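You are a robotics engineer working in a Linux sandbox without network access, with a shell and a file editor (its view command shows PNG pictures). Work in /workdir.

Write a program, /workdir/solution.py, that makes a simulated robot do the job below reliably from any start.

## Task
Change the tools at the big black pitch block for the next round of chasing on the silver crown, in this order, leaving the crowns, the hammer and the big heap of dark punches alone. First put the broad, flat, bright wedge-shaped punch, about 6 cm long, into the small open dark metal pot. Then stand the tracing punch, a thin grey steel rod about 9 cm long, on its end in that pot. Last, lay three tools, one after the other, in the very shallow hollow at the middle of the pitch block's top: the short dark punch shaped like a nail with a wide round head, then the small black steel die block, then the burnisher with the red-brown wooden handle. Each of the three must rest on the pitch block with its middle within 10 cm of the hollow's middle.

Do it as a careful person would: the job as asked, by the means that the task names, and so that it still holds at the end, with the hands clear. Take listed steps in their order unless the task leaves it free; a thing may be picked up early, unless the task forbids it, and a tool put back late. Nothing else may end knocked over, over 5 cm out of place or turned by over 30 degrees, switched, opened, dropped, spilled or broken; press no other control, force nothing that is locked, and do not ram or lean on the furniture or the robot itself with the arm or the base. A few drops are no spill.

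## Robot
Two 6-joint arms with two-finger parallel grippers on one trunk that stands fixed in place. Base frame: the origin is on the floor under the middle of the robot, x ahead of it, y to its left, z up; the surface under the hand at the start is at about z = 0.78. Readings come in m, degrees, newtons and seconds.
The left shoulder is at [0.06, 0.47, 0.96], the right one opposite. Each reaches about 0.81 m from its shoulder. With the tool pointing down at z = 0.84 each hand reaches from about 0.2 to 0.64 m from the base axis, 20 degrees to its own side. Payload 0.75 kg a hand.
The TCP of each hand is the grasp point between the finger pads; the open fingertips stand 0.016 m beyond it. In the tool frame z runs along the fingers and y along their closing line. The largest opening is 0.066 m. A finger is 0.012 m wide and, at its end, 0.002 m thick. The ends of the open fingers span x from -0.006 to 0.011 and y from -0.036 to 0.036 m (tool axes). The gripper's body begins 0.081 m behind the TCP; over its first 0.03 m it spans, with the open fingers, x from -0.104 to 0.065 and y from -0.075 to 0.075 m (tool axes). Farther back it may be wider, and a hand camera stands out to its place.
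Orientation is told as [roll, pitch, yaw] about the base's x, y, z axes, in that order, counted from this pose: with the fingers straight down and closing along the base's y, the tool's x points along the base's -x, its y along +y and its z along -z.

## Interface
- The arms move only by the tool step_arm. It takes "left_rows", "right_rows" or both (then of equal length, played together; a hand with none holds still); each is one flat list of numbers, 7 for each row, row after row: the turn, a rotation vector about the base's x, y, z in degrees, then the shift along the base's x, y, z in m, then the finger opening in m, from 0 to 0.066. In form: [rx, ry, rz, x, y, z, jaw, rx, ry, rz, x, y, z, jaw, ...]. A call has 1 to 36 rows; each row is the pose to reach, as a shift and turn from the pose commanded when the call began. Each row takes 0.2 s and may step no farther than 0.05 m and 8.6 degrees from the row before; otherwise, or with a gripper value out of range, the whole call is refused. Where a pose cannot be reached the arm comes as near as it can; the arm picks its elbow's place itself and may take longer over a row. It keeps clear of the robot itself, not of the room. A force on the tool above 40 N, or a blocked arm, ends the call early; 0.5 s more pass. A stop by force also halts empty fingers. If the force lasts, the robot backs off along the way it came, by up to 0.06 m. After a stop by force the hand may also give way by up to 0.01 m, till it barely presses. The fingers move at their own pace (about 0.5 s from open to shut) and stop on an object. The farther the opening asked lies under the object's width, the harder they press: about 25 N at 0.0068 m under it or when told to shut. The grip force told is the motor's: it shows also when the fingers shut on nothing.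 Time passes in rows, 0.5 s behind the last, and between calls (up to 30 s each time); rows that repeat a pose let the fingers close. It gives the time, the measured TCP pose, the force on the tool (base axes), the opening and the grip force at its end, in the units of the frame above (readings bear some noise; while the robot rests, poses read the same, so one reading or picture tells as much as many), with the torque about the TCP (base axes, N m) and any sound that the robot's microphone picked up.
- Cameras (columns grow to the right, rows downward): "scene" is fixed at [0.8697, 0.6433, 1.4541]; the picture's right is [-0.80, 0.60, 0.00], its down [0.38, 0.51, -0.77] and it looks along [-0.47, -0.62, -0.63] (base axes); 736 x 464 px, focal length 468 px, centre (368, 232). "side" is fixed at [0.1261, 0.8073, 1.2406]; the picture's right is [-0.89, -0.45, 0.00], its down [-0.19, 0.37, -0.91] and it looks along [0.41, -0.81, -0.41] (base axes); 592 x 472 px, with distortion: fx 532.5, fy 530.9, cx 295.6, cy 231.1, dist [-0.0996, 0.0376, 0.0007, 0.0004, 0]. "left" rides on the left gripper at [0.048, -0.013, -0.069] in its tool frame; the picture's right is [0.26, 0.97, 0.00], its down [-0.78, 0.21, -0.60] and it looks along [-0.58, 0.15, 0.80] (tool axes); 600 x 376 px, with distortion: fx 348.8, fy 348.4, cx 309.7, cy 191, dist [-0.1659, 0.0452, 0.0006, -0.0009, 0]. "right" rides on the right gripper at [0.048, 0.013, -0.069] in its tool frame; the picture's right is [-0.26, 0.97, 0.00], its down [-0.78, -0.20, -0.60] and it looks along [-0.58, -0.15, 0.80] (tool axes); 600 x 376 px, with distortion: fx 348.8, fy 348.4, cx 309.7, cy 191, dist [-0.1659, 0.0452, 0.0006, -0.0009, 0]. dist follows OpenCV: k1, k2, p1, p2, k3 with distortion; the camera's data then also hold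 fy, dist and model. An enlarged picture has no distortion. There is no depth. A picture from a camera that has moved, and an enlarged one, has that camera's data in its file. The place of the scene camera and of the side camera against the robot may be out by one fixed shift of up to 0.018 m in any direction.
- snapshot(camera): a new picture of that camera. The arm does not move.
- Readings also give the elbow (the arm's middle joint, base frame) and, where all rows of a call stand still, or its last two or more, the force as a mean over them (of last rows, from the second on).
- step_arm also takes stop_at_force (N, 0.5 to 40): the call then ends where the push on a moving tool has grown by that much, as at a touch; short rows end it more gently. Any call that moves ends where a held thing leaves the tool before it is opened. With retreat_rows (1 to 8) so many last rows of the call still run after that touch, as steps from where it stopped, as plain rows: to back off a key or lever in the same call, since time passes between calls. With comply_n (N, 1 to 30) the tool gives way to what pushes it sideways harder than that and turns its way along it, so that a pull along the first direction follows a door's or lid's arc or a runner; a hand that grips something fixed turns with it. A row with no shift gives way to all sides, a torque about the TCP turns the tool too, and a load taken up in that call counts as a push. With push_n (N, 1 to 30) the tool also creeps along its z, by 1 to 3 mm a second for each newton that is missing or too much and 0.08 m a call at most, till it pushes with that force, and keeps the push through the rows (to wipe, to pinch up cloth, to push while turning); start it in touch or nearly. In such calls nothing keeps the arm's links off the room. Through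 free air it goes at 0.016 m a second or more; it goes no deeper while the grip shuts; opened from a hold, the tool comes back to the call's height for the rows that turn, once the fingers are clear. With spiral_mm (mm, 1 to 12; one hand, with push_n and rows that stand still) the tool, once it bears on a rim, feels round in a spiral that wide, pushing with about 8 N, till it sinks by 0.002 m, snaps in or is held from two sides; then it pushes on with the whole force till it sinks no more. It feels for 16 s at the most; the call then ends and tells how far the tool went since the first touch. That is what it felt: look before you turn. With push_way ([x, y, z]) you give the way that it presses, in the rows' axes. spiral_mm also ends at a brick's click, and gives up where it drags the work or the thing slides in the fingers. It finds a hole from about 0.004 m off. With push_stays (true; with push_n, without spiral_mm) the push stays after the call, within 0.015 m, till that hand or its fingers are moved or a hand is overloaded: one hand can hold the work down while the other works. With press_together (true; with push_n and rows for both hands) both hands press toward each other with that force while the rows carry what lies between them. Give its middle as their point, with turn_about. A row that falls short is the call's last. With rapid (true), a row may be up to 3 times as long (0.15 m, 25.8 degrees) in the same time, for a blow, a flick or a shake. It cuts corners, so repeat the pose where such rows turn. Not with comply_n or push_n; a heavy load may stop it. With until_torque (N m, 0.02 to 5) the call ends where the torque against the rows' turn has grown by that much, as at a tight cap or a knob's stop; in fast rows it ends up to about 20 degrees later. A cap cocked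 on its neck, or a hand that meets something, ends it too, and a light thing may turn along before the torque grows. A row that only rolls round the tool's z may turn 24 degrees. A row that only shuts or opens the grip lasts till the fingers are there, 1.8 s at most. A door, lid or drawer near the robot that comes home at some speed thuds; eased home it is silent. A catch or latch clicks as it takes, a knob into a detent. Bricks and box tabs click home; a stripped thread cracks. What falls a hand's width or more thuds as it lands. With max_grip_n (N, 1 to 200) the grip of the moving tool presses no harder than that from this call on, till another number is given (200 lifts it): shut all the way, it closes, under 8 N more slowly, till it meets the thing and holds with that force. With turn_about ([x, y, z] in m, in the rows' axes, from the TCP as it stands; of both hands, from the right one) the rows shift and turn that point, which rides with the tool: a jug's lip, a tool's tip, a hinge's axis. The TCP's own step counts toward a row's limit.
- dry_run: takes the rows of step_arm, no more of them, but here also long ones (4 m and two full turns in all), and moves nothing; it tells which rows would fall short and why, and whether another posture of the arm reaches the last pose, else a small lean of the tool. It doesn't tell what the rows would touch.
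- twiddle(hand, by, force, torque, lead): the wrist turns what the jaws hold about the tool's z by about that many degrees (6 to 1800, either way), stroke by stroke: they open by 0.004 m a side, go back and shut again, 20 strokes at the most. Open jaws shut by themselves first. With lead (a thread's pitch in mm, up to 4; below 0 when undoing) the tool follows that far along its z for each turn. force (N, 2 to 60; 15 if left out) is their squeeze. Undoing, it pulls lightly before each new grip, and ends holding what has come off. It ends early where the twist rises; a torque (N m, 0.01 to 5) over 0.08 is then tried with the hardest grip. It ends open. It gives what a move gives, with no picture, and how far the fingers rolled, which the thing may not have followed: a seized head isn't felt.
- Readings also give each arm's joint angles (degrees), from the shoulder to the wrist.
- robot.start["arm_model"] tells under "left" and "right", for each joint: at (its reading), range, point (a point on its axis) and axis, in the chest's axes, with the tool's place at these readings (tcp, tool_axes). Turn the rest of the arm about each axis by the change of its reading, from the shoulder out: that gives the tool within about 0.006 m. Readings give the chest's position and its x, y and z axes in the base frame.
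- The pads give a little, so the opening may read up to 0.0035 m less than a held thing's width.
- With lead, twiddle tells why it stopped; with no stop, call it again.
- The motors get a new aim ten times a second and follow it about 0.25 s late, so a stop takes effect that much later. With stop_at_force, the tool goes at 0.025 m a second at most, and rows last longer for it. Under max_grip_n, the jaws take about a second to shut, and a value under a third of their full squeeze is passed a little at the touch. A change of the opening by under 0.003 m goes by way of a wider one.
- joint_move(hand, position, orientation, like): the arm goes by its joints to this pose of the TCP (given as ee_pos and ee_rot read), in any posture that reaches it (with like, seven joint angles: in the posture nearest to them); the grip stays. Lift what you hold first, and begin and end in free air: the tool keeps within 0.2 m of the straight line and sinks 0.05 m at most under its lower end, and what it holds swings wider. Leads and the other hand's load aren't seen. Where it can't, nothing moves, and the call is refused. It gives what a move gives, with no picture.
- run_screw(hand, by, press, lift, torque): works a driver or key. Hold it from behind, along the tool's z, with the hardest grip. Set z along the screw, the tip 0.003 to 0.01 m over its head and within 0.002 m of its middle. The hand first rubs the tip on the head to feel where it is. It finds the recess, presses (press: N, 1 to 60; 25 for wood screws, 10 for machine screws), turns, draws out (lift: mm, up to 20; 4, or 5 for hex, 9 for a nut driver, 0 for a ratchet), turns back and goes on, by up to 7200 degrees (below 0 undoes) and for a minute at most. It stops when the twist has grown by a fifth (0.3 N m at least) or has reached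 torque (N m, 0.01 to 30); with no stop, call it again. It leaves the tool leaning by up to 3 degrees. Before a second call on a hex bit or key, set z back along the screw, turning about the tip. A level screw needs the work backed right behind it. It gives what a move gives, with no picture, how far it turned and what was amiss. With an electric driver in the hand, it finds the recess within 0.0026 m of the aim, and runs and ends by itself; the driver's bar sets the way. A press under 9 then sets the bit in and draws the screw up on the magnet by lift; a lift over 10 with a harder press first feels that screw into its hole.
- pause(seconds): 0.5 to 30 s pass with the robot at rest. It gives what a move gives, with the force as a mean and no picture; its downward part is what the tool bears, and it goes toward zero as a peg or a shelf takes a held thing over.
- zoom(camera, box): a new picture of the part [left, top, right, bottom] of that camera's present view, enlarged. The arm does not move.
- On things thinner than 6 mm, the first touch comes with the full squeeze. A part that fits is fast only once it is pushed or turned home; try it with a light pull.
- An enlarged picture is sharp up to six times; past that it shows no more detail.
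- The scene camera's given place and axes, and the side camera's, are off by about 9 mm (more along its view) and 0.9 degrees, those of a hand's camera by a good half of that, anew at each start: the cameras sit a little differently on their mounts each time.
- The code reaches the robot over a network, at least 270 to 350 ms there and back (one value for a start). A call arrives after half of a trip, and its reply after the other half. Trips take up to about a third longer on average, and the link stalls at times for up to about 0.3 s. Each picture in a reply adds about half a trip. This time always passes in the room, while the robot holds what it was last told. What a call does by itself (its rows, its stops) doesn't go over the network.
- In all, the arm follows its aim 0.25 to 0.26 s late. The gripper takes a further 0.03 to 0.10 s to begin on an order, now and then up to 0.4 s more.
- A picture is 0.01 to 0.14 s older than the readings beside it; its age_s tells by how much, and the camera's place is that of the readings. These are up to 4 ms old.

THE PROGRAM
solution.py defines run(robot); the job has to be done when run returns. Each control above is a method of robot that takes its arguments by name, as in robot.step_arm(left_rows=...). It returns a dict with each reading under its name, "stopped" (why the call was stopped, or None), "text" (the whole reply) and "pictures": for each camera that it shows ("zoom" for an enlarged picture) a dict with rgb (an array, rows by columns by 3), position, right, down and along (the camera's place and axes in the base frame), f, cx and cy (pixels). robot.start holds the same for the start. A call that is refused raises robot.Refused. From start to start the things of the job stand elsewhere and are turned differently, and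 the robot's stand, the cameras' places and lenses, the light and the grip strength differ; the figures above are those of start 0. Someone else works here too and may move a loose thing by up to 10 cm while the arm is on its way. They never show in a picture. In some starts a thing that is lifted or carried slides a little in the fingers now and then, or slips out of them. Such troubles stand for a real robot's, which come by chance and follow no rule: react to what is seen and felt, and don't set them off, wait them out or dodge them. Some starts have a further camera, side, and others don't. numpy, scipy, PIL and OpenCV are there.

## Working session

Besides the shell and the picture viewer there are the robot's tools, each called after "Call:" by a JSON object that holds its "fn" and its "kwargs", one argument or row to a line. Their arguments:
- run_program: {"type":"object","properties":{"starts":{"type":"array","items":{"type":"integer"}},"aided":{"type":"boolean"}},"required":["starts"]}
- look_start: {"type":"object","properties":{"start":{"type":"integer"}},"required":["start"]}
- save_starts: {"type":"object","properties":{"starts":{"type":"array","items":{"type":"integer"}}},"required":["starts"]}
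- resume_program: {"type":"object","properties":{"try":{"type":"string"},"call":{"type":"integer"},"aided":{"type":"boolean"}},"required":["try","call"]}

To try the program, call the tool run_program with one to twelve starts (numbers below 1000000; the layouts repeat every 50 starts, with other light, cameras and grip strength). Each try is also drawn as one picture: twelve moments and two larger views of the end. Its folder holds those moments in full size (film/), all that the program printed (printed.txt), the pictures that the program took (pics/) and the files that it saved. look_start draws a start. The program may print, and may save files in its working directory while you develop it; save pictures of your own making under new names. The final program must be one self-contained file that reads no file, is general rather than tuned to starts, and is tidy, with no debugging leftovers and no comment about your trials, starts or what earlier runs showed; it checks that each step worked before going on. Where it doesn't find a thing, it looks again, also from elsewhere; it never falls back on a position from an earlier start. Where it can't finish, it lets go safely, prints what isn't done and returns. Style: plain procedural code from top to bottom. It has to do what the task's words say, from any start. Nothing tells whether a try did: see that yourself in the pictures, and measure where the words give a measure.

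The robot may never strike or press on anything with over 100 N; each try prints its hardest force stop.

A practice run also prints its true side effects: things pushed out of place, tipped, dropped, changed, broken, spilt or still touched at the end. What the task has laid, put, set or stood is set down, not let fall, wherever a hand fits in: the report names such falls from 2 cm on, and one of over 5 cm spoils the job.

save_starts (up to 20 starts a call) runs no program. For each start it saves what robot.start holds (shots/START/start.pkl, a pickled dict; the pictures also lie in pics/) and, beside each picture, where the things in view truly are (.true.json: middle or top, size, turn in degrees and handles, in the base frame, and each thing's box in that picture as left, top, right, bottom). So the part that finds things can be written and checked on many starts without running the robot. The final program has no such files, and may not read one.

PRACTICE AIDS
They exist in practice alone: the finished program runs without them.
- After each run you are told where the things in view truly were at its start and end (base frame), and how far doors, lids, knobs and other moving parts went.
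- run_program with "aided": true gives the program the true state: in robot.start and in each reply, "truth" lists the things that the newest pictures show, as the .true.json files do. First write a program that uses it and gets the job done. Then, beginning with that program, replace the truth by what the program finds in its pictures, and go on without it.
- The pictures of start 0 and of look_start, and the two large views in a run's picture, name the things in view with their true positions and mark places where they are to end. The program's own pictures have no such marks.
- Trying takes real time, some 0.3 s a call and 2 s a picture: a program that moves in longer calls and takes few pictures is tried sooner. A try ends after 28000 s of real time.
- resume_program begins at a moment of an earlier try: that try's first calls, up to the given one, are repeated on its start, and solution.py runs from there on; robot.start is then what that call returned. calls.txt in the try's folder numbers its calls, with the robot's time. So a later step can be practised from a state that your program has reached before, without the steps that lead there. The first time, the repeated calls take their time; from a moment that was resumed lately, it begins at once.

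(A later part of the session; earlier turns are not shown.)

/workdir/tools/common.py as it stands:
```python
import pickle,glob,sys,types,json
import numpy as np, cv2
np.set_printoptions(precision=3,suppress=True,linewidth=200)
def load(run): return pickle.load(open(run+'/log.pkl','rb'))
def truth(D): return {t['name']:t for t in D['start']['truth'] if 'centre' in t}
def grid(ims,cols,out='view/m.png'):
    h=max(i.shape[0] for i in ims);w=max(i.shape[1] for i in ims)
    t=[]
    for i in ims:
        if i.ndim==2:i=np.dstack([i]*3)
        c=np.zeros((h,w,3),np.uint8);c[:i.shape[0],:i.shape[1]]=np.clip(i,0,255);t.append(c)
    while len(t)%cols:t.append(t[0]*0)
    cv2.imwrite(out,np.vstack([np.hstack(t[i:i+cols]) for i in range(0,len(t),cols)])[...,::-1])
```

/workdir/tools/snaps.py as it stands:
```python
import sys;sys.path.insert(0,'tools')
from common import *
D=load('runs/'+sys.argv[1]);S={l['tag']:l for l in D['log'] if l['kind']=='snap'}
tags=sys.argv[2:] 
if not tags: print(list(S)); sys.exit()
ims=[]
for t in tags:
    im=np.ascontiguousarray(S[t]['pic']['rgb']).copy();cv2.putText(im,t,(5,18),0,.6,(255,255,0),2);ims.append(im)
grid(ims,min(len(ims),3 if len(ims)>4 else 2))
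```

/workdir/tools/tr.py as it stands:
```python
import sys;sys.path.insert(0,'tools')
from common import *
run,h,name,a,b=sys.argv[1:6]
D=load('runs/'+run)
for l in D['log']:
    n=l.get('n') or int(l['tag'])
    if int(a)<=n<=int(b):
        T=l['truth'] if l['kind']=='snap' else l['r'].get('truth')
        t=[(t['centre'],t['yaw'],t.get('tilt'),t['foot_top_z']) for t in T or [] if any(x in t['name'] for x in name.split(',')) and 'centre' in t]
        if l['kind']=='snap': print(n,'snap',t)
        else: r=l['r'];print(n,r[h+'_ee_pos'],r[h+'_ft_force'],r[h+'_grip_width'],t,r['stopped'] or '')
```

```bash
cd /workdir && for s in 60 61 62 63 64 65 66 67 68 69; do echo "== $s"; grep -E "MOVED|SLID|STOP|SOUND|False|slipped|Not done|None (broad|trac|nail|die|burn)|plan_pick -> None|FINAL" runs/018_start$s/trace.txt | cut -c1-330; done
```

```text
== 60
   INHAND broad punch #60 [-15.8  -4.2  27.2] believed [-13.2  -0.   24.8] w 15.5 SLID
   INHAND broad punch #72 [-17.8  -0.6  28.3] believed [-13.2  -0.   24.8] w 26.5 SLID
   INHAND tracing punch #92 [-19.1  -3.1  38.4] believed [-16.7   0.   34.9] w 9.5 SLID
#181 t  338 grasp -> False burnisher w 66.0 (cpu 0.7)
#185 t  349 grasp -> False burnisher w 66.0 (cpu 0.5)
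#189 t  360 grasp -> False burnisher w 66.0 (cpu 0.5)
#193 t  372 grasp -> False burnisher w 66.0 (cpu 0.8)
#197 t  383 grasp -> False burnisher w 66.0 (cpu 0.8)
#201 t  395 grasp -> False burnisher w 66.0 (cpu 0.8)
#205 t  407 grasp -> False burnisher w 66.0 (cpu 0.6)
#209 t  418 grasp -> False burnisher w 66.0 (cpu 0.6)
Not done: burnisher
FINAL pot | true [712. 345. 807.] y-25 t0 #209 ; broad | true [721. 335. 812.] y132 t63 #209 ; traci | true [698. 366. 824.] y-39 t96 #209 ; nail  | true [575.  67. 848.] y119 t15 #209 ; die b | true [555.   7. 850.] y45 t4 #209 ; burni | true [ 638. -397.  788.] y-105 t3 #209
== 61
   INHAND broad punch #59 [-13.5  -0.9  31.8] believed [-13.1   0.   25.6] w 15.2 SLID
   INHAND broad punch #69 [-13.4   0.   35.8] believed [-13.1   0.   25.6] w 26.4 SLID
   INHAND tracing punch #90 [-21.9  -3.   45.1] believed [-17.7   0.   35.2] w 9.3 SLID
   INHAND tracing punch #100 [-21.1  -1.   56. ] believed [-17.7   0.   35.2] w 28.6 SLID
   INHAND die block #165 [ 0.   2.1 10.5] believed [ 2.8  0.  11. ] w 18.3 SLID
   INHAND burnisher #201 [16.9 -0.  17.3] believed [21.4  0.  18. ] w 17.3 SLID
FINAL pot | true [750. 406. 807.] y85 t0 #208 ; broad | true [770. 398. 815.] y157 t78 #208 ; traci | true [742. 414. 817.] y-20 t127 #208 ; nail  | true [579.  69. 848.] y119 t15 #208 ; die b | true [557.  10. 850.] y-59 t3 #208 ; burni | true [553. -36. 862.] y15 t8 #208
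== 62
   INHAND broad punch #59 [-13.3  -4.3  31.8] believed [-14.5   0.   25.9] w 15.5 SLID
   INHAND tracing punch #92 [-15.7  -3.4  43.5] believed [-16.8   0.   35.3] w 9.4 SLID
# 93 t  200  see -> False pot [684.7 384.3 835.1  51.7] sc 0.75 0.73 0.62 | true [690. 382. 807.] y-146 t0 #93 (cpu 0.6)
   INHAND tracing punch #94 [-12.4  -5.5  42.2] believed [-16.8   0.   35.3] w 9.4 SLID
   INHAND tracing punch #96 [-16.4  -2.6  43.2] believed [-16.8   0.   35.3] w 9.4 SLID
   INHAND nail punch #141 [ 4.8  4.3 19.1] believed [ 0.8 -0.  12.3] w 22.8 SLID
   INHAND die block #160 [ 0.3  3.3 12.6] believed [ 2.6  0.  11.5] w 21.3 SLID
   INHAND burnisher #198 [-7.2  0.7 -0. ] believed [-15.7   0.    1.1] w 17.2 SLID
   INHAND burnisher #199 [-11.2   5.2   0.8] believed [-15.7   0.    1.1] w 17.2 SLID
FINAL pot | true [689. 383. 807.] y-145 t0 #218 ; broad | true [704. 374. 813.] y151 t68 #218 ; traci | true [672. 400. 824.] y-32 t97 #218 ; nail  | true [523.  61. 848.] y-84 t51 #218 ; die b | true [505.   7. 850.] y-165 t3 #218 ; burni | true [509. -42. 861.] y-165 t1 #218
== 63
   INHAND broad punch #71 [-11.2   1.4  30.9] believed [-11.9   0.   25.9] w 26.2 SLID
FINAL pot | true [670. 310. 807.] y-69 t0 #210 ; broad | true [680. 296. 813.] y128 t68 #210 ; traci | true [654. 329. 824.] y-51 t97 #210 ; nail  | true [556.  38. 847.] y164 t12 #210 ; die b | true [544. -40. 850.] y135 t1 #210 ; burni | true [553. -87. 862.] y15 t8 #210
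== 64
   INHAND broad punch #60 [-9.6 -4.8 34.4] believed [-12.6  -0.   25. ] w 15.4 SLID
   INHAND tracing punch #91 [-13.5  -7.1  46. ] believed [-16.1   0.   35.1] w 9.2 SLID
   INHAND nail punch #122 [-4.1  0.7 14.8] believed [ 3.3 -0.  12.5] w 6.6 SLID
   INHAND die block #156 [-2.   3.2 15.2] believed [ 3.1 -0.  11.7] w 18.2 SLID
   INHAND burnisher #192 [-16.   -2.1  23.1] believed [-11.4   0.   20.5] w 17.1 SLID
   INHAND burnisher #199 [-6.5 -4.2 37.7] believed [-11.4   0.   20.5] w 27.2 SLID
FINAL pot | true [643. 359. 807.] y-130 t0 #203 ; broad | true [654. 346. 813.] y130 t69 #203 ; traci | true [631. 380. 824.] y-31 t96 #203 ; nail  | true [555.  91. 847.] y-32 t11 #203 ; die b | true [573.  21. 851.] y134 t6 #203 ; burni | true [553. -25. 862.] y1 t8 #203
== 65
   INHAND broad punch #71 [-18.9   0.   28.3] believed [-13.2   0.   25.6] w 26.0 SLID
#209 t  397  see -> False burnisher [564.3  11.8 863.   30. ] sc  | true [563.  10. 862.] y31 t8 #209 (cpu 0.6)
FINAL pot | true [730. 426. 807.] y94 t0 #210 ; broad | true [743. 421. 812.] y157 t63 #210 ; traci | true [711. 442. 824.] y-10 t98 #210 ; nail  | true [577. 118. 848.] y119 t15 #210 ; die b | true [558.  57. 850.] y29 t3 #210 ; burni | true [563.  10. 862.] y31 t8 #210
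== 66
   INHAND broad punch #58 [-18.6  -2.5  26.8] believed [-13.8  -0.   26. ] w 15.3 SLID
   INHAND tracing punch #90 [-19.6  -4.4  35.6] believed [-14.6  -0.   35. ] w 9.5 SLID
   INHAND nail punch #128 [ 5.2  3.3 14.8] believed [ 3.6  0.  14.6] w 12.2 SLID
   INHAND nail punch #136 [ 3.   3.5 18.2] believed [ 3.6  0.  14.6] w 23.2 SLID
   INHAND die block #154 [ 7.3  2.7 12.8] believed [ 4.5  0.  12.1] w 18.6 SLID
   INHAND die block #165 [14.9  3.1 21.8] believed [ 4.5  0.  12.1] w 32.5 SLID
   INHAND burnisher #187 [-15.5   2.2  15.2] believed [-16.9  -0.   12. ] w 17.6 SLID
   INHAND burnisher #199 [-13.7   2.9  21.1] believed [-16.9  -0.   12. ] w 26.8 SLID
FINAL pot | true [630. 388. 807.] y39 t0 #203 ; broad | true [641. 375. 813.] y130 t69 #203 ; traci | true [617. 410. 824.] y-48 t96 #203 ; nail  | true [562.  36. 847.] y-32 t9 #203 ; die b | true [545. -41. 850.] y-47 t1 #203 ; burni | true [556. -87. 862.] y15 t8 #203
== 67
   INHAND broad punch #60 [-16.4   6.   24.7] believed [-14.7  -0.   23.9] w 15.4 SLID
   INHAND tracing punch #92 [-17.8  -5.7  38. ] believed [-18.4  -0.   31.1] w 9.2 SLID
# 93 t  206  see -> False pot [511.3 371.3 834.8  30.9] sc 0.80 0.62 0.68 | true [507. 374. 807.] y-8 t0 #93 (cpu 0.5)
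   INHAND nail punch #124 [5.9 0.1 9.5] believed [ 1.3 -0.  12.1] w 6.8 SLID
   INHAND nail punch #141 [ 7.8 -2.9 11.5] believed [ 1.3 -0.  12.1] w 22.8 SLID
   INHAND die block #159 [5.1 0.  8.7] believed [ 2.2  0.  11.3] w 21.5 SLID
   INHAND burnisher #197 [-12.    3.2  19.1] believed [-15.    0.   19.7] w 17.2 SLID
   STOP 197 stopped in row 12 (right hand): the force on the tool passed its limit at 40 N (the readings are from after the stop); the commanded pose is now the measured one
   STOP 200 stopped in row 6 (right hand): the force on the tool passed its limit at 40 N (the readings are from after the stop); the commanded pose is now the measured one
   INHAND burnisher #212 [-11.7   0.7  24.7] believed [-15.    0.   19.7] w 27.0 SLID
FINAL pot | true [507. 374. 807.] y-8 t0 #216 ; broad | true [505. 357. 813.] y82 t68 #216 ; traci | true [510. 400. 824.] y-100 t87 #216 ; nail  | true [560.  37. 847.] y138 t49 #216 ; die b | true [543. -40. 850.] y45 t1 #216 ; burni | true [553. -89. 862.] y17 t8 #216
== 68
   INHAND broad punch #59 [-15.5   2.1  25.1] believed [-13.5   0.   26.4] w 13.3 SLID
# 60 t  151  see -> False pot [787.4 407.7 835.  116.7] sc 0.81 | true [782. 407. 807.] y-51 t0 #60 (cpu 0.4)
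   INHAND tracing punch #93 [-20.6   2.   35. ] believed [-16.2  -0.   35.4] w 9.4 SLID
   INHAND nail punch #124 [ 4.8 -4.3 12.2] believed [ 1.4 -0.  14.6] w 6.7 SLID
   INHAND die block #158 [ 5.7 -4.8  8.4] believed [ 4.1  0.  10.7] w 18.3 SLID
   INHAND burnisher #196 [11.3  1.  14.6] believed [21.5 -0.  21.9] w 18.6 SLID
   INHAND burnisher #203 [ 5.  -1.8 25.3] believed [21.5 -0.  21.9] w 27.6 SLID
FINAL pot | true [781. 407. 807.] y-52 t0 #207 ; broad | true [794. 403. 812.] y161 t63 #207 ; traci | true [760. 420. 824.] y-28 t97 #207 ; nail  | true [614.  87. 847.] y150 t16 #207 ; die b | true [585.   9. 850.] y135 t1 #207 ; burni | true [574. -40. 871.] y15 t8 #207
== 69
   INHAND broad punch #61 [-12.3  -1.1  28.8] believed [-12.4  -0.   26.3] w 13.7 SLID
   INHAND broad punch #71 [-12.5   1.5  32.2] believed [-12.4  -0.   26.3] w 26.0 SLID
   INHAND tracing punch #91 [-16.   -1.1  39.3] believed [-15.   -0.   35.8] w 9.3 SLID
   INHAND nail punch #135 [ 4.  10.8 23.7] believed [ 3.5 -0.  13.9] w 22.8 SLID
FINAL pot | true [558. 383. 807.] y128 t0 #138 ; broad | true [569. 374. 812.] y139 t64 #138 ; traci | true [541. 402. 824.] y-37 t96 #138 ; nail  | true [572.  92. 848.] y152 t91 #138 ; die b | true [405. 403. 788.] y132 t0 #138 ; burni | true [ 626. -434.  788.] y1 t3 #138
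```

```bash
cd /workdir && sed -n 1,45p runs/018_start61/trace.txt | cut -c1-250; python tools/tr.py 018_start61 left tracing 86 101 | cut -c1-170
```

```text
# 42 t   88 survey -> None 
      burnisher [ 494.1 -397.7  787.5  176.5] sc 0.90 0.88 0.86 | true [ 495. -398.  788.] y177 t3 #42
      pot [750.8 407.4 835.   20.6] sc 0.81 | true [750. 406. 807.] y85 t0 #42
      nail punch [516.9 316.1 785.4  70.1] sc 0.81 0.80 0.77 | true [519. 316. 785.] y68 t12 #42
      die block [416.2 322.2 787.4 106.3] sc 0.87 0.86 0.65 | true [416. 325. 788.] y-87 t0 #42
      broad punch [478.3  78.9 852.9 -88.9] sc 0.83 0.74 0.73 | true [480.  80. 854.] y-90 t2 #42
      tracing punch [439.4 -40.4 853.4 -90. ] sc 0.87 0.80 0.66 | true [440. -40. 854.] y-90 t2 #42
      block [553.9  22.    0.    0.1] specks 17 errors [ 1.   0.2 -0.2 -2.6  1.4  6.   0.2  0.1  0.1  0.1  0.   0.2] [ 1.1 -0.   0.1 -2.5 -0.8  1.9  0.   0.4  0.1  0.3 -0.   0.2] (cpu 54.2)
# 42 t   88 plan_pick -> obj broad punch left cost 1.2 tilt 30 head -89 y.z 0.00 x.z -0.50 (cpu 0.1)
# 44 t  120 see -> True broad punch [478.5  78.5 853.3 -90.1] sc 0.74 0.73 0.90 | true [480.  80. 854.] y-90 t2 #44 (cpu 0.7)
# 44 t  120 plan_pick -> obj broad punch left cost 1.2 tilt 30 head -90 y.z 0.00 x.z -0.50 (cpu 0.1)
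# 46 t  125  see -> True broad punch [478.   78.8 854.1 -89.4] sc 0.73 0.90 0.91 | true [480.  80. 854.] y-90 t2 #46 (cpu 0.4)
# 56 t  137  feel_down -> True aim [477.8 104.  868.2] miss [ 2.4 -1.   1.3] tilt 30 head -90 y.z 0.00 x.z -0.50 (cpu 0.0)
   INHAND broad punch #58 [-12.4   0.1  24.9] believed [-13.1   0.   25.6] w 15.4 
# 58 t  141 grasp -> True broad punch w 15.4 held [478.9  80.  892.8] y-90 t1 | true [479.  81. 893.] y-93 t2 #58 (cpu 0.5)
   INHAND broad punch #59 [-13.5  -0.9  31.8] believed [-13.1   0.   25.6] w 15.2 SLID
# 59 t  149  carry -> True aim [684.2 431.4 944. ] miss [ 0.   0.7 -1.5] w 15.2 held [693.7 428.6 915.5] y160 t78 | true [698. 428. 911.] y163 t82 #59 (cpu 0.0)
# 60 t  149  see -> True pot [748.5 407.1 835.   95.2] sc 0.81 0.61 | true [750. 406. 807.] y85 t0 #60 (cpu 0.5)
# 61 t  153  carry -> True aim [751.6 406.  906.5] miss [-1.7  0.2 -2.9] w 15.4 held [759.2 402.7 876.5] y161 t78 | true [763. 401. 870.] y163 t82 #61 (cpu 0.0)
# 68 t  161  feel_down -> True aim [751.6 406.  841.5] miss [ 1.2 -0.7  6.7] tilt 48 head -20 y.z -0.00 x.z 0.74 held [762.6 401.7 821.4] y159 t79 | true [766. 400. 815.] y161 t82 #68 (cpu 0.0)
   INHAND broad punch #69 [-13.4   0.   35.8] believed [-13.1   0.   25.6] w 26.4 SLID
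# 70 t  165  let_go -> None  (cpu 0.0)
# 72 t  167 put_in_pot -> True  (cpu 0.7)
# 72 t  167 plan_pick -> obj tracing punch left cost 0.8 tilt 42 head -90 y.z 0.00 x.z -0.67 (cpu 0.1)
# 74 t  172 see -> True tracing punch [437.1 -36.2 854.9 -89.7] sc 0.80 0.66 0.78 | true [440. -40. 854.] y-90 t2 #74 (cpu 0.8)
# 74 t  172 plan_pick -> obj tracing punch left cost 0.7 tilt 42 head -90 y.z 0.00 x.z -0.67 (cpu 0.1)
# 76 t  179  see -> True tracing punch [437.1 -38.2 853.8 -89.7] sc 0.66 0.78 0.89 | true [440. -40. 854.] y-90 t2 #76 (cpu 0.8)
# 87 t  194  feel_down -> True aim [436.9  -1.5 867.2] miss [2.4 0.1 0.7] tilt 42 head -90 y.z 0.00 x.z -0.67 (cpu 0.0)
   INHAND tracing punch #89 [-18.4   0.8  37.7] believed [-17.7   0.   35.2] w 9.3 
# 89 t  198 grasp -> True tracing punch w 9.3 held [439.2 -35.8 891.3] y-90 t1 | true [440. -38. 890.] y-92 t5 #89 (cpu 0.9)
   INHAND tracing punch #90 [-21.9  -3.   45.1] believed [-17.7   0.   35.2] w 9.3 SLID
# 90 t  205  carry -> True aim [644.1 465.9 956.6] miss [0.4 2.1 0.5] w 9.3 held [659.1 459.9 921.5] y-27 t86 | true [665. 460. 912.] y-14 t98 #90 (cpu 0.0)
# 91 t  205  see -> True pot [748.5 405.6 835.4  76.1] sc 0.81 0.61 0.69 | true [750. 406. 807.] y85 t0 #91 (cpu 0.6)
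# 92 t  209  carry -> True aim [712.3 426.5 924.9] miss [ 0.1  1.5 -2.3] w 9.3 held [726.7 420.1 886.8] y-25 t86 | true [733. 420. 878.] y-13 t97 #92 (cpu 0.0)
# 99 t  217  feel_down -> True aim [712.3 426.5 859.9] miss [1.5 1.  7.9] tilt 52 head -30 y.z -0.00 x.z 0.78 held [728.7 419.3 832.3] y-25 t85 | true [735. 419. 824.] y-14 t98 #99 (cpu 0.0)
   INHAND tracing punch #100 [-21.1  -1.   56. ] believed [-17.7   0.   35.2] w 28.6 SLID
#101 t  221  let_go -> None  (cpu 0.0)
#103 t  223 put_in_pot -> True  (cpu 0.8)
#103 t  223 plan_pick -> obj nail punch left cost 0.7 tilt 24 head -110 y.z -0.00 x.z 0.41 (cpu 0.4)
#105 t  227 see -> True nail punch [517.3 317.7 785.2  71.7] sc 0.80 0.77 0.73 | true [519. 316. 785.] y68 t12 #105 (cpu 0.4)
#105 t  227 plan_pick -> obj nail punch left cost 0.7 tilt 24 head -108 y.z -0.00 x.z 0.41 (cpu 0.4)
#107 t  230  see -> True nail punch [516.9 317.3 785.2  69.8] sc 0.77 0.73 0.78 | true [519. 316. 785.] y68 t12 #107 (cpu 0.7)
#116 t  242  feel_down -> True aim [519.6 325.3 795.6] miss [-0.4  0.3  0.9] tilt 24 head -108 y.z -0.00 x.z 0.41 (cpu 0.0)
   INHAND nail punch #118 [ 2.5 -2.6 13.5] believed [ 3.2  0.  13.8] w 6.9 
#118 t  246 grasp -> True nail punch w 6.9 held [515.3 319.1 821. ] y71 t-0 | true [518. 319. 821.] y71 t12 #118 (cpu 0.7)
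86 [0.4369, -0.0025, 0.8625] [-3.3, 5.7, 10.8] 0.0259 [([0.44, -0.04, 0.854], -90.0, 2, [0.848, 0.86])] 
87 [0.4367, -0.0028, 0.8625] [-1.6, 1.9, -0.6] 0.0257 [([0.44, -0.04, 0.854], -90.0, 2, [0.848, 0.86])] 
88 [0.4373, -0.0025, 0.8627] [-5.5, 6.0, 0.2] 0.0093 [([0.441, -0.04, 0.854], -92.0, 2, [0.848, 0.86])] 
89 [0.4372, -0.0008, 0.9005] [-1.1, 0.3, -9.0] 0.0093 [([0.44, -0.038, 0.89], -92.0, 5, [0.882, 0.898])] 
90 [0.6438, 0.4649, 0.9514] [13.4, 2.1, -4.0] 0.0093 [([0.665, 0.46, 0.912], -14.0, 98, [0.872, 0.953])] 
91 snap [([0.665, 0.461, 0.912], -14.0, 98, [0.872, 0.953])]
92 [0.7123, 0.4238, 0.9183] [-20.1, -0.3, 0.7] 0.0093 [([0.733, 0.42, 0.878], -13.0, 97, [0.838, 0.919])] 
93 [0.712, 0.4232, 0.8679] [3.6, 0.6, 5.6] 0.0093 [([0.733, 0.42, 0.828], -14.0, 98, [0.788, 0.869])] 
94 [0.712, 0.4225, 0.8656] [2.7, 1.6, 4.7] 0.0093 [([0.733, 0.42, 0.826], -14.0, 98, [0.786, 0.867])] 
95 [0.7119, 0.4224, 0.864] [3.6, 1.2, 5.6] 0.0093 [([0.733, 0.419, 0.824], -14.0, 98, [0.784, 0.865])] 
96 [0.7122, 0.4226, 0.8629] [3.1, 1.1, 5.5] 0.0093 [([0.734, 0.419, 0.824], -14.0, 98, [0.783, 0.864])] 
97 [0.7123, 0.4224, 0.8626] [1.6, 0.9, 7.0] 0.0093 [([0.734, 0.419, 0.824], -14.0, 98, [0.783, 0.864])] 
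98 [0.7124, 0.4225, 0.8624] [-13.3, -0.5, 9.4] 0.0093 [([0.734, 0.419, 0.824], -15.0, 98, [0.783, 0.864])] 
99 [0.7126, 0.4227, 0.8629] [2.6, -1.2, -2.0] 0.0093 [([0.735, 0.419, 0.824], -14.0, 98, [0.783, 0.864])] 
100 [0.7129, 0.4234, 0.863] [8.1, 0.6, -0.3] 0.0286 [([0.742, 0.414, 0.817], -20.0, 127, [0.782, 0.852])] 
101 [0.6781, 0.445, 0.905] [19.0, 2.2, -6.9] 0.0286 [([0.742, 0.414, 0.817], -20.0, 127, [0.782, 0.852])] 
```

```bash
cd /workdir && grep burni runs/018_start60/trace.txt | head -14 | cut -c1-220; python tools/snaps.py 018_start60 179 181 183 185
```

```text
      burnisher [ 635.9 -397.6  787.3 -101.1] sc 0.89 0.89 0.84 | true [ 638. -397.  788.] y-105 t3 #42
#176 t  322 plan_pick -> obj burnisher right cost 0.6 tilt 30 head 79 y.z 0.00 x.z -0.50 (cpu 0.2)
#179 t  331 see -> True burnisher [ 637.  -398.5  787.4 -104.5] sc 0.89 0.84 0.90 | true [ 638. -397.  788.] y-105 t3 #179 (cpu 0.6)
#179 t  331 plan_pick -> obj burnisher right cost 0.6 tilt 30 head 76 y.z 0.00 x.z -0.50 (cpu 0.2)
#181 t  338  see -> True burnisher [ 635.7 -383.9  787.4 -105. ] sc 0.79 | true [ 638. -397.  788.] y-105 t3 #181 (cpu 0.6)
#181 t  338 grasp -> False burnisher w 66.0 (cpu 0.7)
#181 t  338 plan_pick -> obj burnisher right cost 0.6 tilt 30 head 75 y.z 0.00 x.z -0.50 (cpu 0.2)
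#183 t  344 see -> True burnisher [ 635.5 -401.1  787.5 -105.3] sc 0.91 | true [ 638. -397.  788.] y-105 t3 #183 (cpu 0.4)
#183 t  344 plan_pick -> obj burnisher right cost 0.6 tilt 30 head 75 y.z 0.00 x.z -0.50 (cpu 0.1)
#185 t  349  see -> True burnisher [ 636.1 -382.7  787.4 -105.5] sc 0.80 | true [ 638. -397.  788.] y-105 t3 #185 (cpu 0.5)
#185 t  349 grasp -> False burnisher w 66.0 (cpu 0.5)
#185 t  349 plan_pick -> obj burnisher right cost 0.6 tilt 30 head 74 y.z 0.00 x.z -0.50 (cpu 0.1)
#187 t  355 see -> True burnisher [ 635.  -401.4  787.5 -105.3] sc 0.91 | true [ 638. -397.  788.] y-105 t3 #187 (cpu 0.4)
#187 t  355 plan_pick -> obj burnisher right cost 0.6 tilt 30 head 75 y.z 0.00 x.z -0.50 (cpu 0.1)
```

View /workdir/view/m.png

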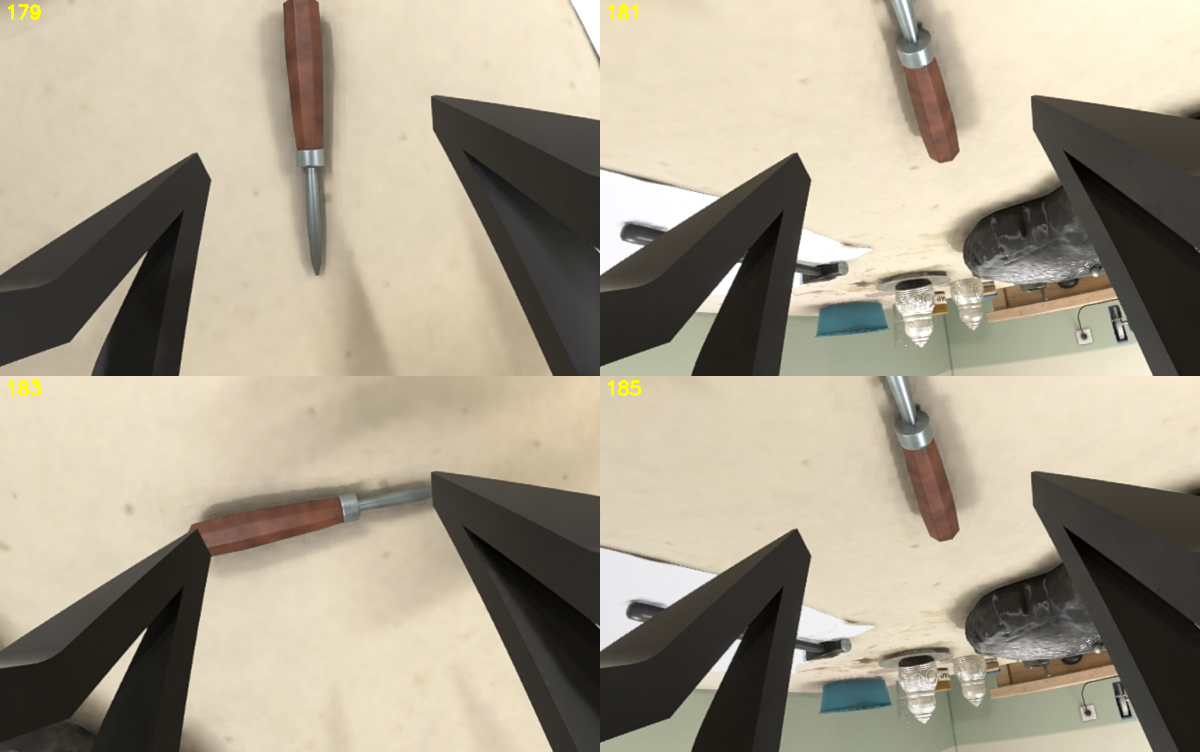

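```bash
cd /workdir && for s in 62 67 69 63 66; do echo == $s; grep -E "nail" runs/018_start$s/trace.txt | grep -E "feel_down|grasp|carry|INHAND" | cut -c1-230; done; python tools/tr.py 018_start69 left doming 116 137 | cut -c1-170
```

```text
== 62
   INHAND nail punch #125 [ 3.4 -2.5 12.7] believed [ 0.8 -0.  12.3] w 6.7 
#125 t  249 grasp -> True nail punch w 6.7 held [432.3 321.  824.9] y-43 t0 | true [436. 321. 825.] y-44 t8 #125 (cpu 0.7)
   INHAND nail punch #141 [ 4.8  4.3 19.1] believed [ 0.8 -0.  12.3] w 22.8 SLID
== 67
   INHAND nail punch #123 [ 0.7  4.3 11.4] believed [ 1.3 -0.  12.1] w 6.8 
#123 t  258 grasp -> True nail punch w 6.8 held [430.3 300.3 822.2] y-92 t0 | true [426. 301. 823.] y-92 t12 #123 (cpu 0.7)
   INHAND nail punch #124 [5.9 0.1 9.5] believed [ 1.3 -0.  12.1] w 6.8 SLID
   INHAND nail punch #141 [ 7.8 -2.9 11.5] believed [ 1.3 -0.  12.1] w 22.8 SLID
== 69
   INHAND nail punch #121 [-0.3 -0.5 14.8] believed [ 3.5 -0.  13.9] w 7.0 
#121 t  246 grasp -> True nail punch w 7.0 held [460.3 383.4 826.8] y167 t-1 | true [464. 382. 827.] y166 t11 #121 (cpu 0.5)
   INHAND nail punch #135 [ 4.  10.8 23.7] believed [ 3.5 -0.  13.9] w 22.8 SLID
== 63
   INHAND nail punch #120 [ 5.1  0.3 15. ] believed [ 3.2  0.  15.2] w 7.1 
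#120 t  252 grasp -> True nail punch w 7.1 held [445.2 344.2 822. ] y55 t-0 | true [444. 343. 823.] y56 t12 #120 (cpu 0.4)
== 66
   INHAND nail punch #119 [ 1.4  2.6 14.1] believed [ 3.6  0.  14.6] w 12.3 
#119 t  247 grasp -> True nail punch w 12.3 held [530.1 295.3 821.1] y5 t0 | true [532. 298. 822.] y4 t13 #119 (cpu 0.5)
   INHAND nail punch #128 [ 5.2  3.3 14.8] believed [ 3.6  0.  14.6] w 12.2 SLID
   INHAND nail punch #136 [ 3.   3.5 18.2] believed [ 3.6  0.  14.6] w 23.2 SLID
116 [0.4622, 0.3831, 0.8019] [1.7, -1.6, 5.3] 0.0281 [([0.463, 0.38, 0.785], 166.0, 12, [0.775, 0.795])] 
117 [0.4621, 0.3833, 0.7997] [-0.4, -0.3, 9.8] 0.028 [([0.463, 0.38, 0.785], 166.0, 12, [0.775, 0.795])] 
118 [0.4623, 0.3833, 0.7995] [-0.3, 2.5, 16.3] 0.028 [([0.463, 0.38, 0.785], 166.0, 12, [0.775, 0.795])] 
119 [0.4622, 0.3835, 0.7997] [2.1, 0.6, 1.2] 0.0279 [([0.463, 0.38, 0.785], 166.0, 12, [0.775, 0.795])] 
120 [0.4624, 0.3842, 0.8001] [0.3, 0.9, -1.1] 0.007 [([0.464, 0.381, 0.786], 167.0, 12, [0.776, 0.796])] 
121 [0.4622, 0.3838, 0.841] [-2.0, -0.4, -8.2] 0.007 [([0.464, 0.382, 0.827], 166.0, 11, [0.817, 0.837])] 
122 [0.5654, 0.0822, 0.9084] [-23.0, 19.9, -4.0] 0.007 [([0.567, 0.083, 0.894], 150.0, 12, [0.884, 0.905])] 
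123 [0.5661, 0.0816, 0.888] [27.0, -19.6, 1.3] 0.007 [([0.568, 0.082, 0.874], 150.0, 12, [0.864, 0.884])] 
124 [0.5654, 0.0812, 0.8851] [26.1, -21.2, 0.9] 0.007 [([0.567, 0.081, 0.871], 150.0, 12, [0.861, 0.881])] 
125 [0.5655, 0.0809, 0.8834] [25.8, -20.2, 0.1] 0.007 [([0.567, 0.081, 0.869], 150.0, 12, [0.859, 0.879])] 
126 [0.5654, 0.0807, 0.8816] [25.3, -19.1, -0.1] 0.007 [([0.567, 0.081, 0.868], 150.0, 12, [0.857, 0.878])] 
127 [0.5656, 0.0803, 0.8812] [22.4, -17.2, 0.6] 0.007 [([0.567, 0.08, 0.867], 150.0, 12, [0.857, 0.878])] 
128 [0.565, 0.0809, 0.8784] [19.3, -15.1, -0.2] 0.007 [([0.567, 0.081, 0.864], 150.0, 12, [0.854, 0.875])] 
129 [0.5657, 0.0805, 0.8784] [21.8, -16.3, 0.7] 0.007 [([0.567, 0.08, 0.864], 150.0, 12, [0.854, 0.874])] 
130 [0.5657, 0.0804, 0.876] [20.9, -16.7, -0.1] 0.007 [([0.567, 0.08, 0.862], 150.0, 13, [0.851, 0.872])] 
131 [0.5655, 0.0807, 0.8741] [21.5, -15.7, 0.2] 0.007 [([0.567, 0.08, 0.86], 150.0, 13, [0.849, 0.87])] 
132 [0.5652, 0.0807, 0.8717] [20.5, -16.2, 0.3] 0.007 [([0.567, 0.081, 0.857], 150.0, 12, [0.847, 0.868])] 
133 [0.5656, 0.0805, 0.8719] [10.4, -7.6, 1.3] 0.007 [([0.567, 0.08, 0.858], 150.0, 13, [0.847, 0.868])] 
134 [0.5657, 0.0806, 0.8709] [-0.2, 0.2, -1.7] 0.007 [([0.567, 0.08, 0.857], 150.0, 13, [0.846, 0.867])] 
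135 [0.5657, 0.0806, 0.871] [6.4, -6.8, 0.2] 0.0228 [([0.572, 0.09, 0.848], 148.0, 76, [0.835, 0.861])] 
136 [0.5508, 0.0895, 0.9244] [10.6, -7.1, -4.7] 0.0228 [([0.572, 0.092, 0.848], 152.0, 91, [0.836, 0.859])] 
137 [0.5514, 0.1213, 0.973] [12.3, -5.0, -2.5] 0.066 [([0.572, 0.092, 0.848], 152.0, 91, [0.836, 0.859])] 
```

```bash
cd /workdir && python tools/tr.py 018_start62 left doming 118 143 | cut -c1-150;  python tools/tr.py 018_start66 left die 154 167 | cut -c1-150; grep -E "burni|die" runs/018_start68/trace.txt | tail -9 | cut -c1-230; grep feel_down runs/018_start68/trace.txt | tail -3 | cut -c1-220
```

```text
118 [0.4338, 0.3187, 0.803] [2.3, -1.4, 6.6] 0.028 [([0.437, 0.321, 0.785], -44.0, 12, [0.775, 0.795])] 
119 [0.4342, 0.3188, 0.8002] [2.2, -1.6, 5.9] 0.028 [([0.437, 0.321, 0.785], -44.0, 12, [0.775, 0.795])] 
120 [0.4343, 0.3185, 0.7977] [2.8, -0.7, 6.0] 0.028 [([0.437, 0.321, 0.785], -44.0, 12, [0.775, 0.795])] 
121 [0.4345, 0.3188, 0.7963] [-5.0, 2.0, 8.1] 0.028 [([0.437, 0.321, 0.785], -44.0, 12, [0.775, 0.795])] 
122 [0.4345, 0.3188, 0.7962] [-6.8, 3.4, 12.5] 0.028 [([0.437, 0.321, 0.785], -44.0, 12, [0.775, 0.795])] 
123 [0.4345, 0.3189, 0.7965] [-0.9, -0.2, -0.4] 0.028 [([0.437, 0.321, 0.785], -44.0, 12, [0.775, 0.795])] 
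124 [0.4348, 0.3188, 0.7967] [0.3, 0.4, 0.7] 0.0067 [([0.437, 0.322, 0.786], -43.0, 8, [0.777, 0.796])] 
125 [0.4342, 0.3186, 0.8363] [-0.8, 0.4, -10.9] 0.0067 [([0.436, 0.321, 0.825], -44.0, 8, [0.816, 0.835])] 
126 [0.5234, 0.0658, 0.9048] [-23.0, 18.9, -3.7] 0.0067 [([0.526, 0.07, 0.895], -76.0, 8, [0.886, 0.905])] 
127 [0.5227, 0.0645, 0.8841] [5.1, -3.0, 4.3] 0.0067 [([0.525, 0.069, 0.875], -76.0, 8, [0.865, 0.884])] 
128 [0.5231, 0.0645, 0.8809] [5.2, -4.4, 4.3] 0.0067 [([0.525, 0.069, 0.871], -76.0, 8, [0.862, 0.881])] 
129 [0.5232, 0.0642, 0.8787] [4.9, -3.7, 6.1] 0.0067 [([0.526, 0.069, 0.87], -76.0, 8, [0.86, 0.879])] 
130 [0.5232, 0.0645, 0.8766] [3.9, -3.5, 4.2] 0.0067 [([0.526, 0.069, 0.867], -76.0, 8, [0.857, 0.877])] 
131 [0.5237, 0.0648, 0.8741] [2.2, -2.5, 5.4] 0.0067 [([0.526, 0.069, 0.865], -76.0, 8, [0.855, 0.874])] 
132 [0.5237, 0.065, 0.871] [-4.9, 4.7, 4.1] 0.0067 [([0.526, 0.069, 0.862], -76.0, 9, [0.852, 0.871])] 
133 [0.5234, 0.0649, 0.8662] [6.2, -6.3, 4.3] 0.0067 [([0.526, 0.069, 0.857], -76.0, 9, [0.847, 0.866])] 
134 [0.5237, 0.0648, 0.8659] [-0.2, 0.0, 4.7] 0.0067 [([0.526, 0.069, 0.856], -76.0, 8, [0.847, 0.866])] 
135 [0.5243, 0.0647, 0.8643] [4.2, -2.8, 5.5] 0.0067 [([0.527, 0.069, 0.855], -76.0, 8, [0.845, 0.864])] 
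136 [0.524, 0.0647, 0.8612] [-1.6, 1.1, 4.9] 0.0067 [([0.527, 0.069, 0.852], -76.0, 8, [0.842, 0.861])] 
137 [0.5241, 0.0651, 0.8585] [14.6, -13.1, 10.9] 0.0067 [([0.527, 0.069, 0.849], -76.0, 8, [0.84, 0.859])] 
138 [0.5241, 0.0651, 0.8585] [-4.1, 1.7, 8.4] 0.0067 [([0.527, 0.069, 0.849], -76.0, 8, [0.84, 0.859])] 
139 [0.5249, 0.0645, 0.8586] [11.7, -9.9, 13.5] 0.0067 [([0.527, 0.069, 0.849], -76.0, 8, [0.84, 0.859])] 
140 [0.526, 0.0633, 0.8647] [-14.9, 12.2, -1.1] 0.0067 [([0.529, 0.067, 0.855], -76.0, 8, [0.846, 0.865])] 
141 [0.5263, 0.0631, 0.864] [10.0, -8.2, 3.2] 0.0228 [([0.523, 0.061, 0.848], -83.0, 51, [0.835, 0.861])] 
142 [0.5233, 0.0746, 0.9238] [-0.2, 0.2, -6.9] 0.0228 [([0.523, 0.061, 0.848], -84.0, 51, [0.835, 0.861])] 
143 [0.5406, 0.0721, 0.9626] [-3.0, 1.0, -7.1] 0.0659 [([0.523, 0.061, 0.848], -84.0, 51, [0.835, 0.861])] 
154 [0.5389, -0.0455, 0.9069] [-21.1, 23.7, -1.9] 0.0186 [([0.545, -0.041, 0.896], -46.0, 1, [0.888, 0.904])] 
155 [0.5364, -0.0468, 0.8859] [25.2, -28.7, -1.9] 0.0186 [([0.543, -0.042, 0.875], -46.0, 1, [0.867, 0.883])] 
156 [0.5367, -0.0471, 0.8854] [22.2, -27.7, -0.4] 0.0186 [([0.543, -0.042, 0.875], -46.0, 1, [0.867, 0.883])] 
157 [0.5371, -0.048, 0.886] [20.8, -24.4, -0.9] 0.0186 [([0.544, -0.043, 0.875], -46.0, 1, [0.867, 0.883])] 
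158 [0.5366, -0.0474, 0.8831] [22.0, -25.2, -0.4] 0.0186 [([0.543, -0.042, 0.872], -46.0, 1, [0.865, 0.88])] 
159 [0.537, -0.0474, 0.8817] [20.7, -23.9, 0.4] 0.0186 [([0.544, -0.042, 0.871], -46.0, 1, [0.863, 0.879])] 
160 [0.5375, -0.0469, 0.8808] [18.6, -23.4, -0.6] 0.0186 [([0.544, -0.042, 0.87], -46.0, 1, [0.862, 0.878])] 
161 [0.5373, -0.0467, 0.879] [20.1, -22.9, 0.0] 0.0186 [([0.545, -0.042, 0.868], -46.0, 1, [0.86, 0.876])] 
162 [0.5375, -0.047, 0.8779] [5.8, -6.7, -1.3] 0.0186 [([0.545, -0.042, 0.867], -46.0, 1, [0.859, 0.875])] 
163 [0.5378, -0.0472, 0.8774] [17.4, -19.1, 1.1] 0.0186 [([0.545, -0.042, 0.867], -46.0, 1, [0.859, 0.875])] 
164 [0.5377, -0.0467, 0.8721] [17.3, -18.9, 0.3] 0.0186 [([0.545, -0.041, 0.862], -46.0, 1, [0.854, 0.87])] 
165 [0.5378, -0.0468, 0.8725] [-4.8, 5.5, -3.1] 0.0325 [([0.545, -0.041, 0.85], -47.0, 1, [0.842, 0.858])] 
166 [0.5188, -0.0263, 0.9228] [21.3, -24.3, -0.8] 0.0325 [([0.545, -0.041, 0.85], -47.0, 1, [0.842, 0.858])] 
167 [0.5219, -0.0039, 0.9435] [-24.8, 16.1, -2.2] 0.0659 [([0.545, -0.041, 0.85], -47.0, 1, [0.842, 0.858])] 
#181 t  347 see -> True burnisher [ 542.3 -317.8  787.6  150.2] sc 0.83 0.81 0.89 | true [ 541. -322.  788.] y150 t3 #181 (cpu 0.6)
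#181 t  347 plan_pick -> obj burnisher right cost 2.8 tilt 26 head 129 y.z 0.17 x.z 0.40 (cpu 0.4)
#183 t  351  see -> True burnisher [ 544.1 -317.9  787.6  150.4] sc 0.81 0.89 0.87 | true [ 541. -322.  788.] y150 t3 #183 (cpu 0.7)
   INHAND burnisher #195 [22.6 -5.6 20.3] believed [21.5 -0.  21.9] w 18.6 
#195 t  368 grasp -> True burnisher w 18.6 held [ 543.2 -319.1  822. ] y151 t-1 | true [ 540. -324.  823.] y151 t2 #195 (cpu 0.8)
   INHAND burnisher #196 [11.3  1.  14.6] believed [21.5 -0.  21.9] w 18.6 SLID
   INHAND burnisher #203 [ 5.  -1.8 25.3] believed [21.5 -0.  21.9] w 27.6 SLID
#206 t  388  see -> True burnisher [584.8 -34.1 852.   16.7] sc 0.86 | true [574. -40. 871.] y15 t8 #206 (cpu 0.6)
FINAL pot | true [781. 407. 807.] y-52 t0 #207 ; broad | true [794. 403. 812.] y161 t63 #207 ; traci | true [760. 420. 824.] y-28 t97 #207 ; nail  | true [614.  87. 847.] y150 t16 #207 ; die b | true [585.   9. 850.] y135 t1 #207 
#174 t  330  feel_down -> True aim [585.4  12.9 862.1] miss [ 3.  -0.4 -2.6] tilt 36 head -45 y.z -0.00 x.z -0.59 held [590.7  10.3 848.4] y135 t1 | true [585.   9. 850.] y135 t0 #174 (cpu 0.1)
#193 t  364  feel_down -> True aim [ 567.3 -333.5  799. ] miss [ 0.8  0.1 -0.1] tilt 26 head 129 y.z 0.17 x.z 0.40 (cpu 0.0)
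#202 t  382  feel_down -> True aim [559.6 -46.6 861.8] miss [ 0.5  1.  30.1] tilt 24 head 15 y.z 0.00 x.z 0.41 held [587.7 -38.1 880.9] y15 t-1 | true [577. -42. 885.] y15 t11 #202 (cpu 0.0)
```

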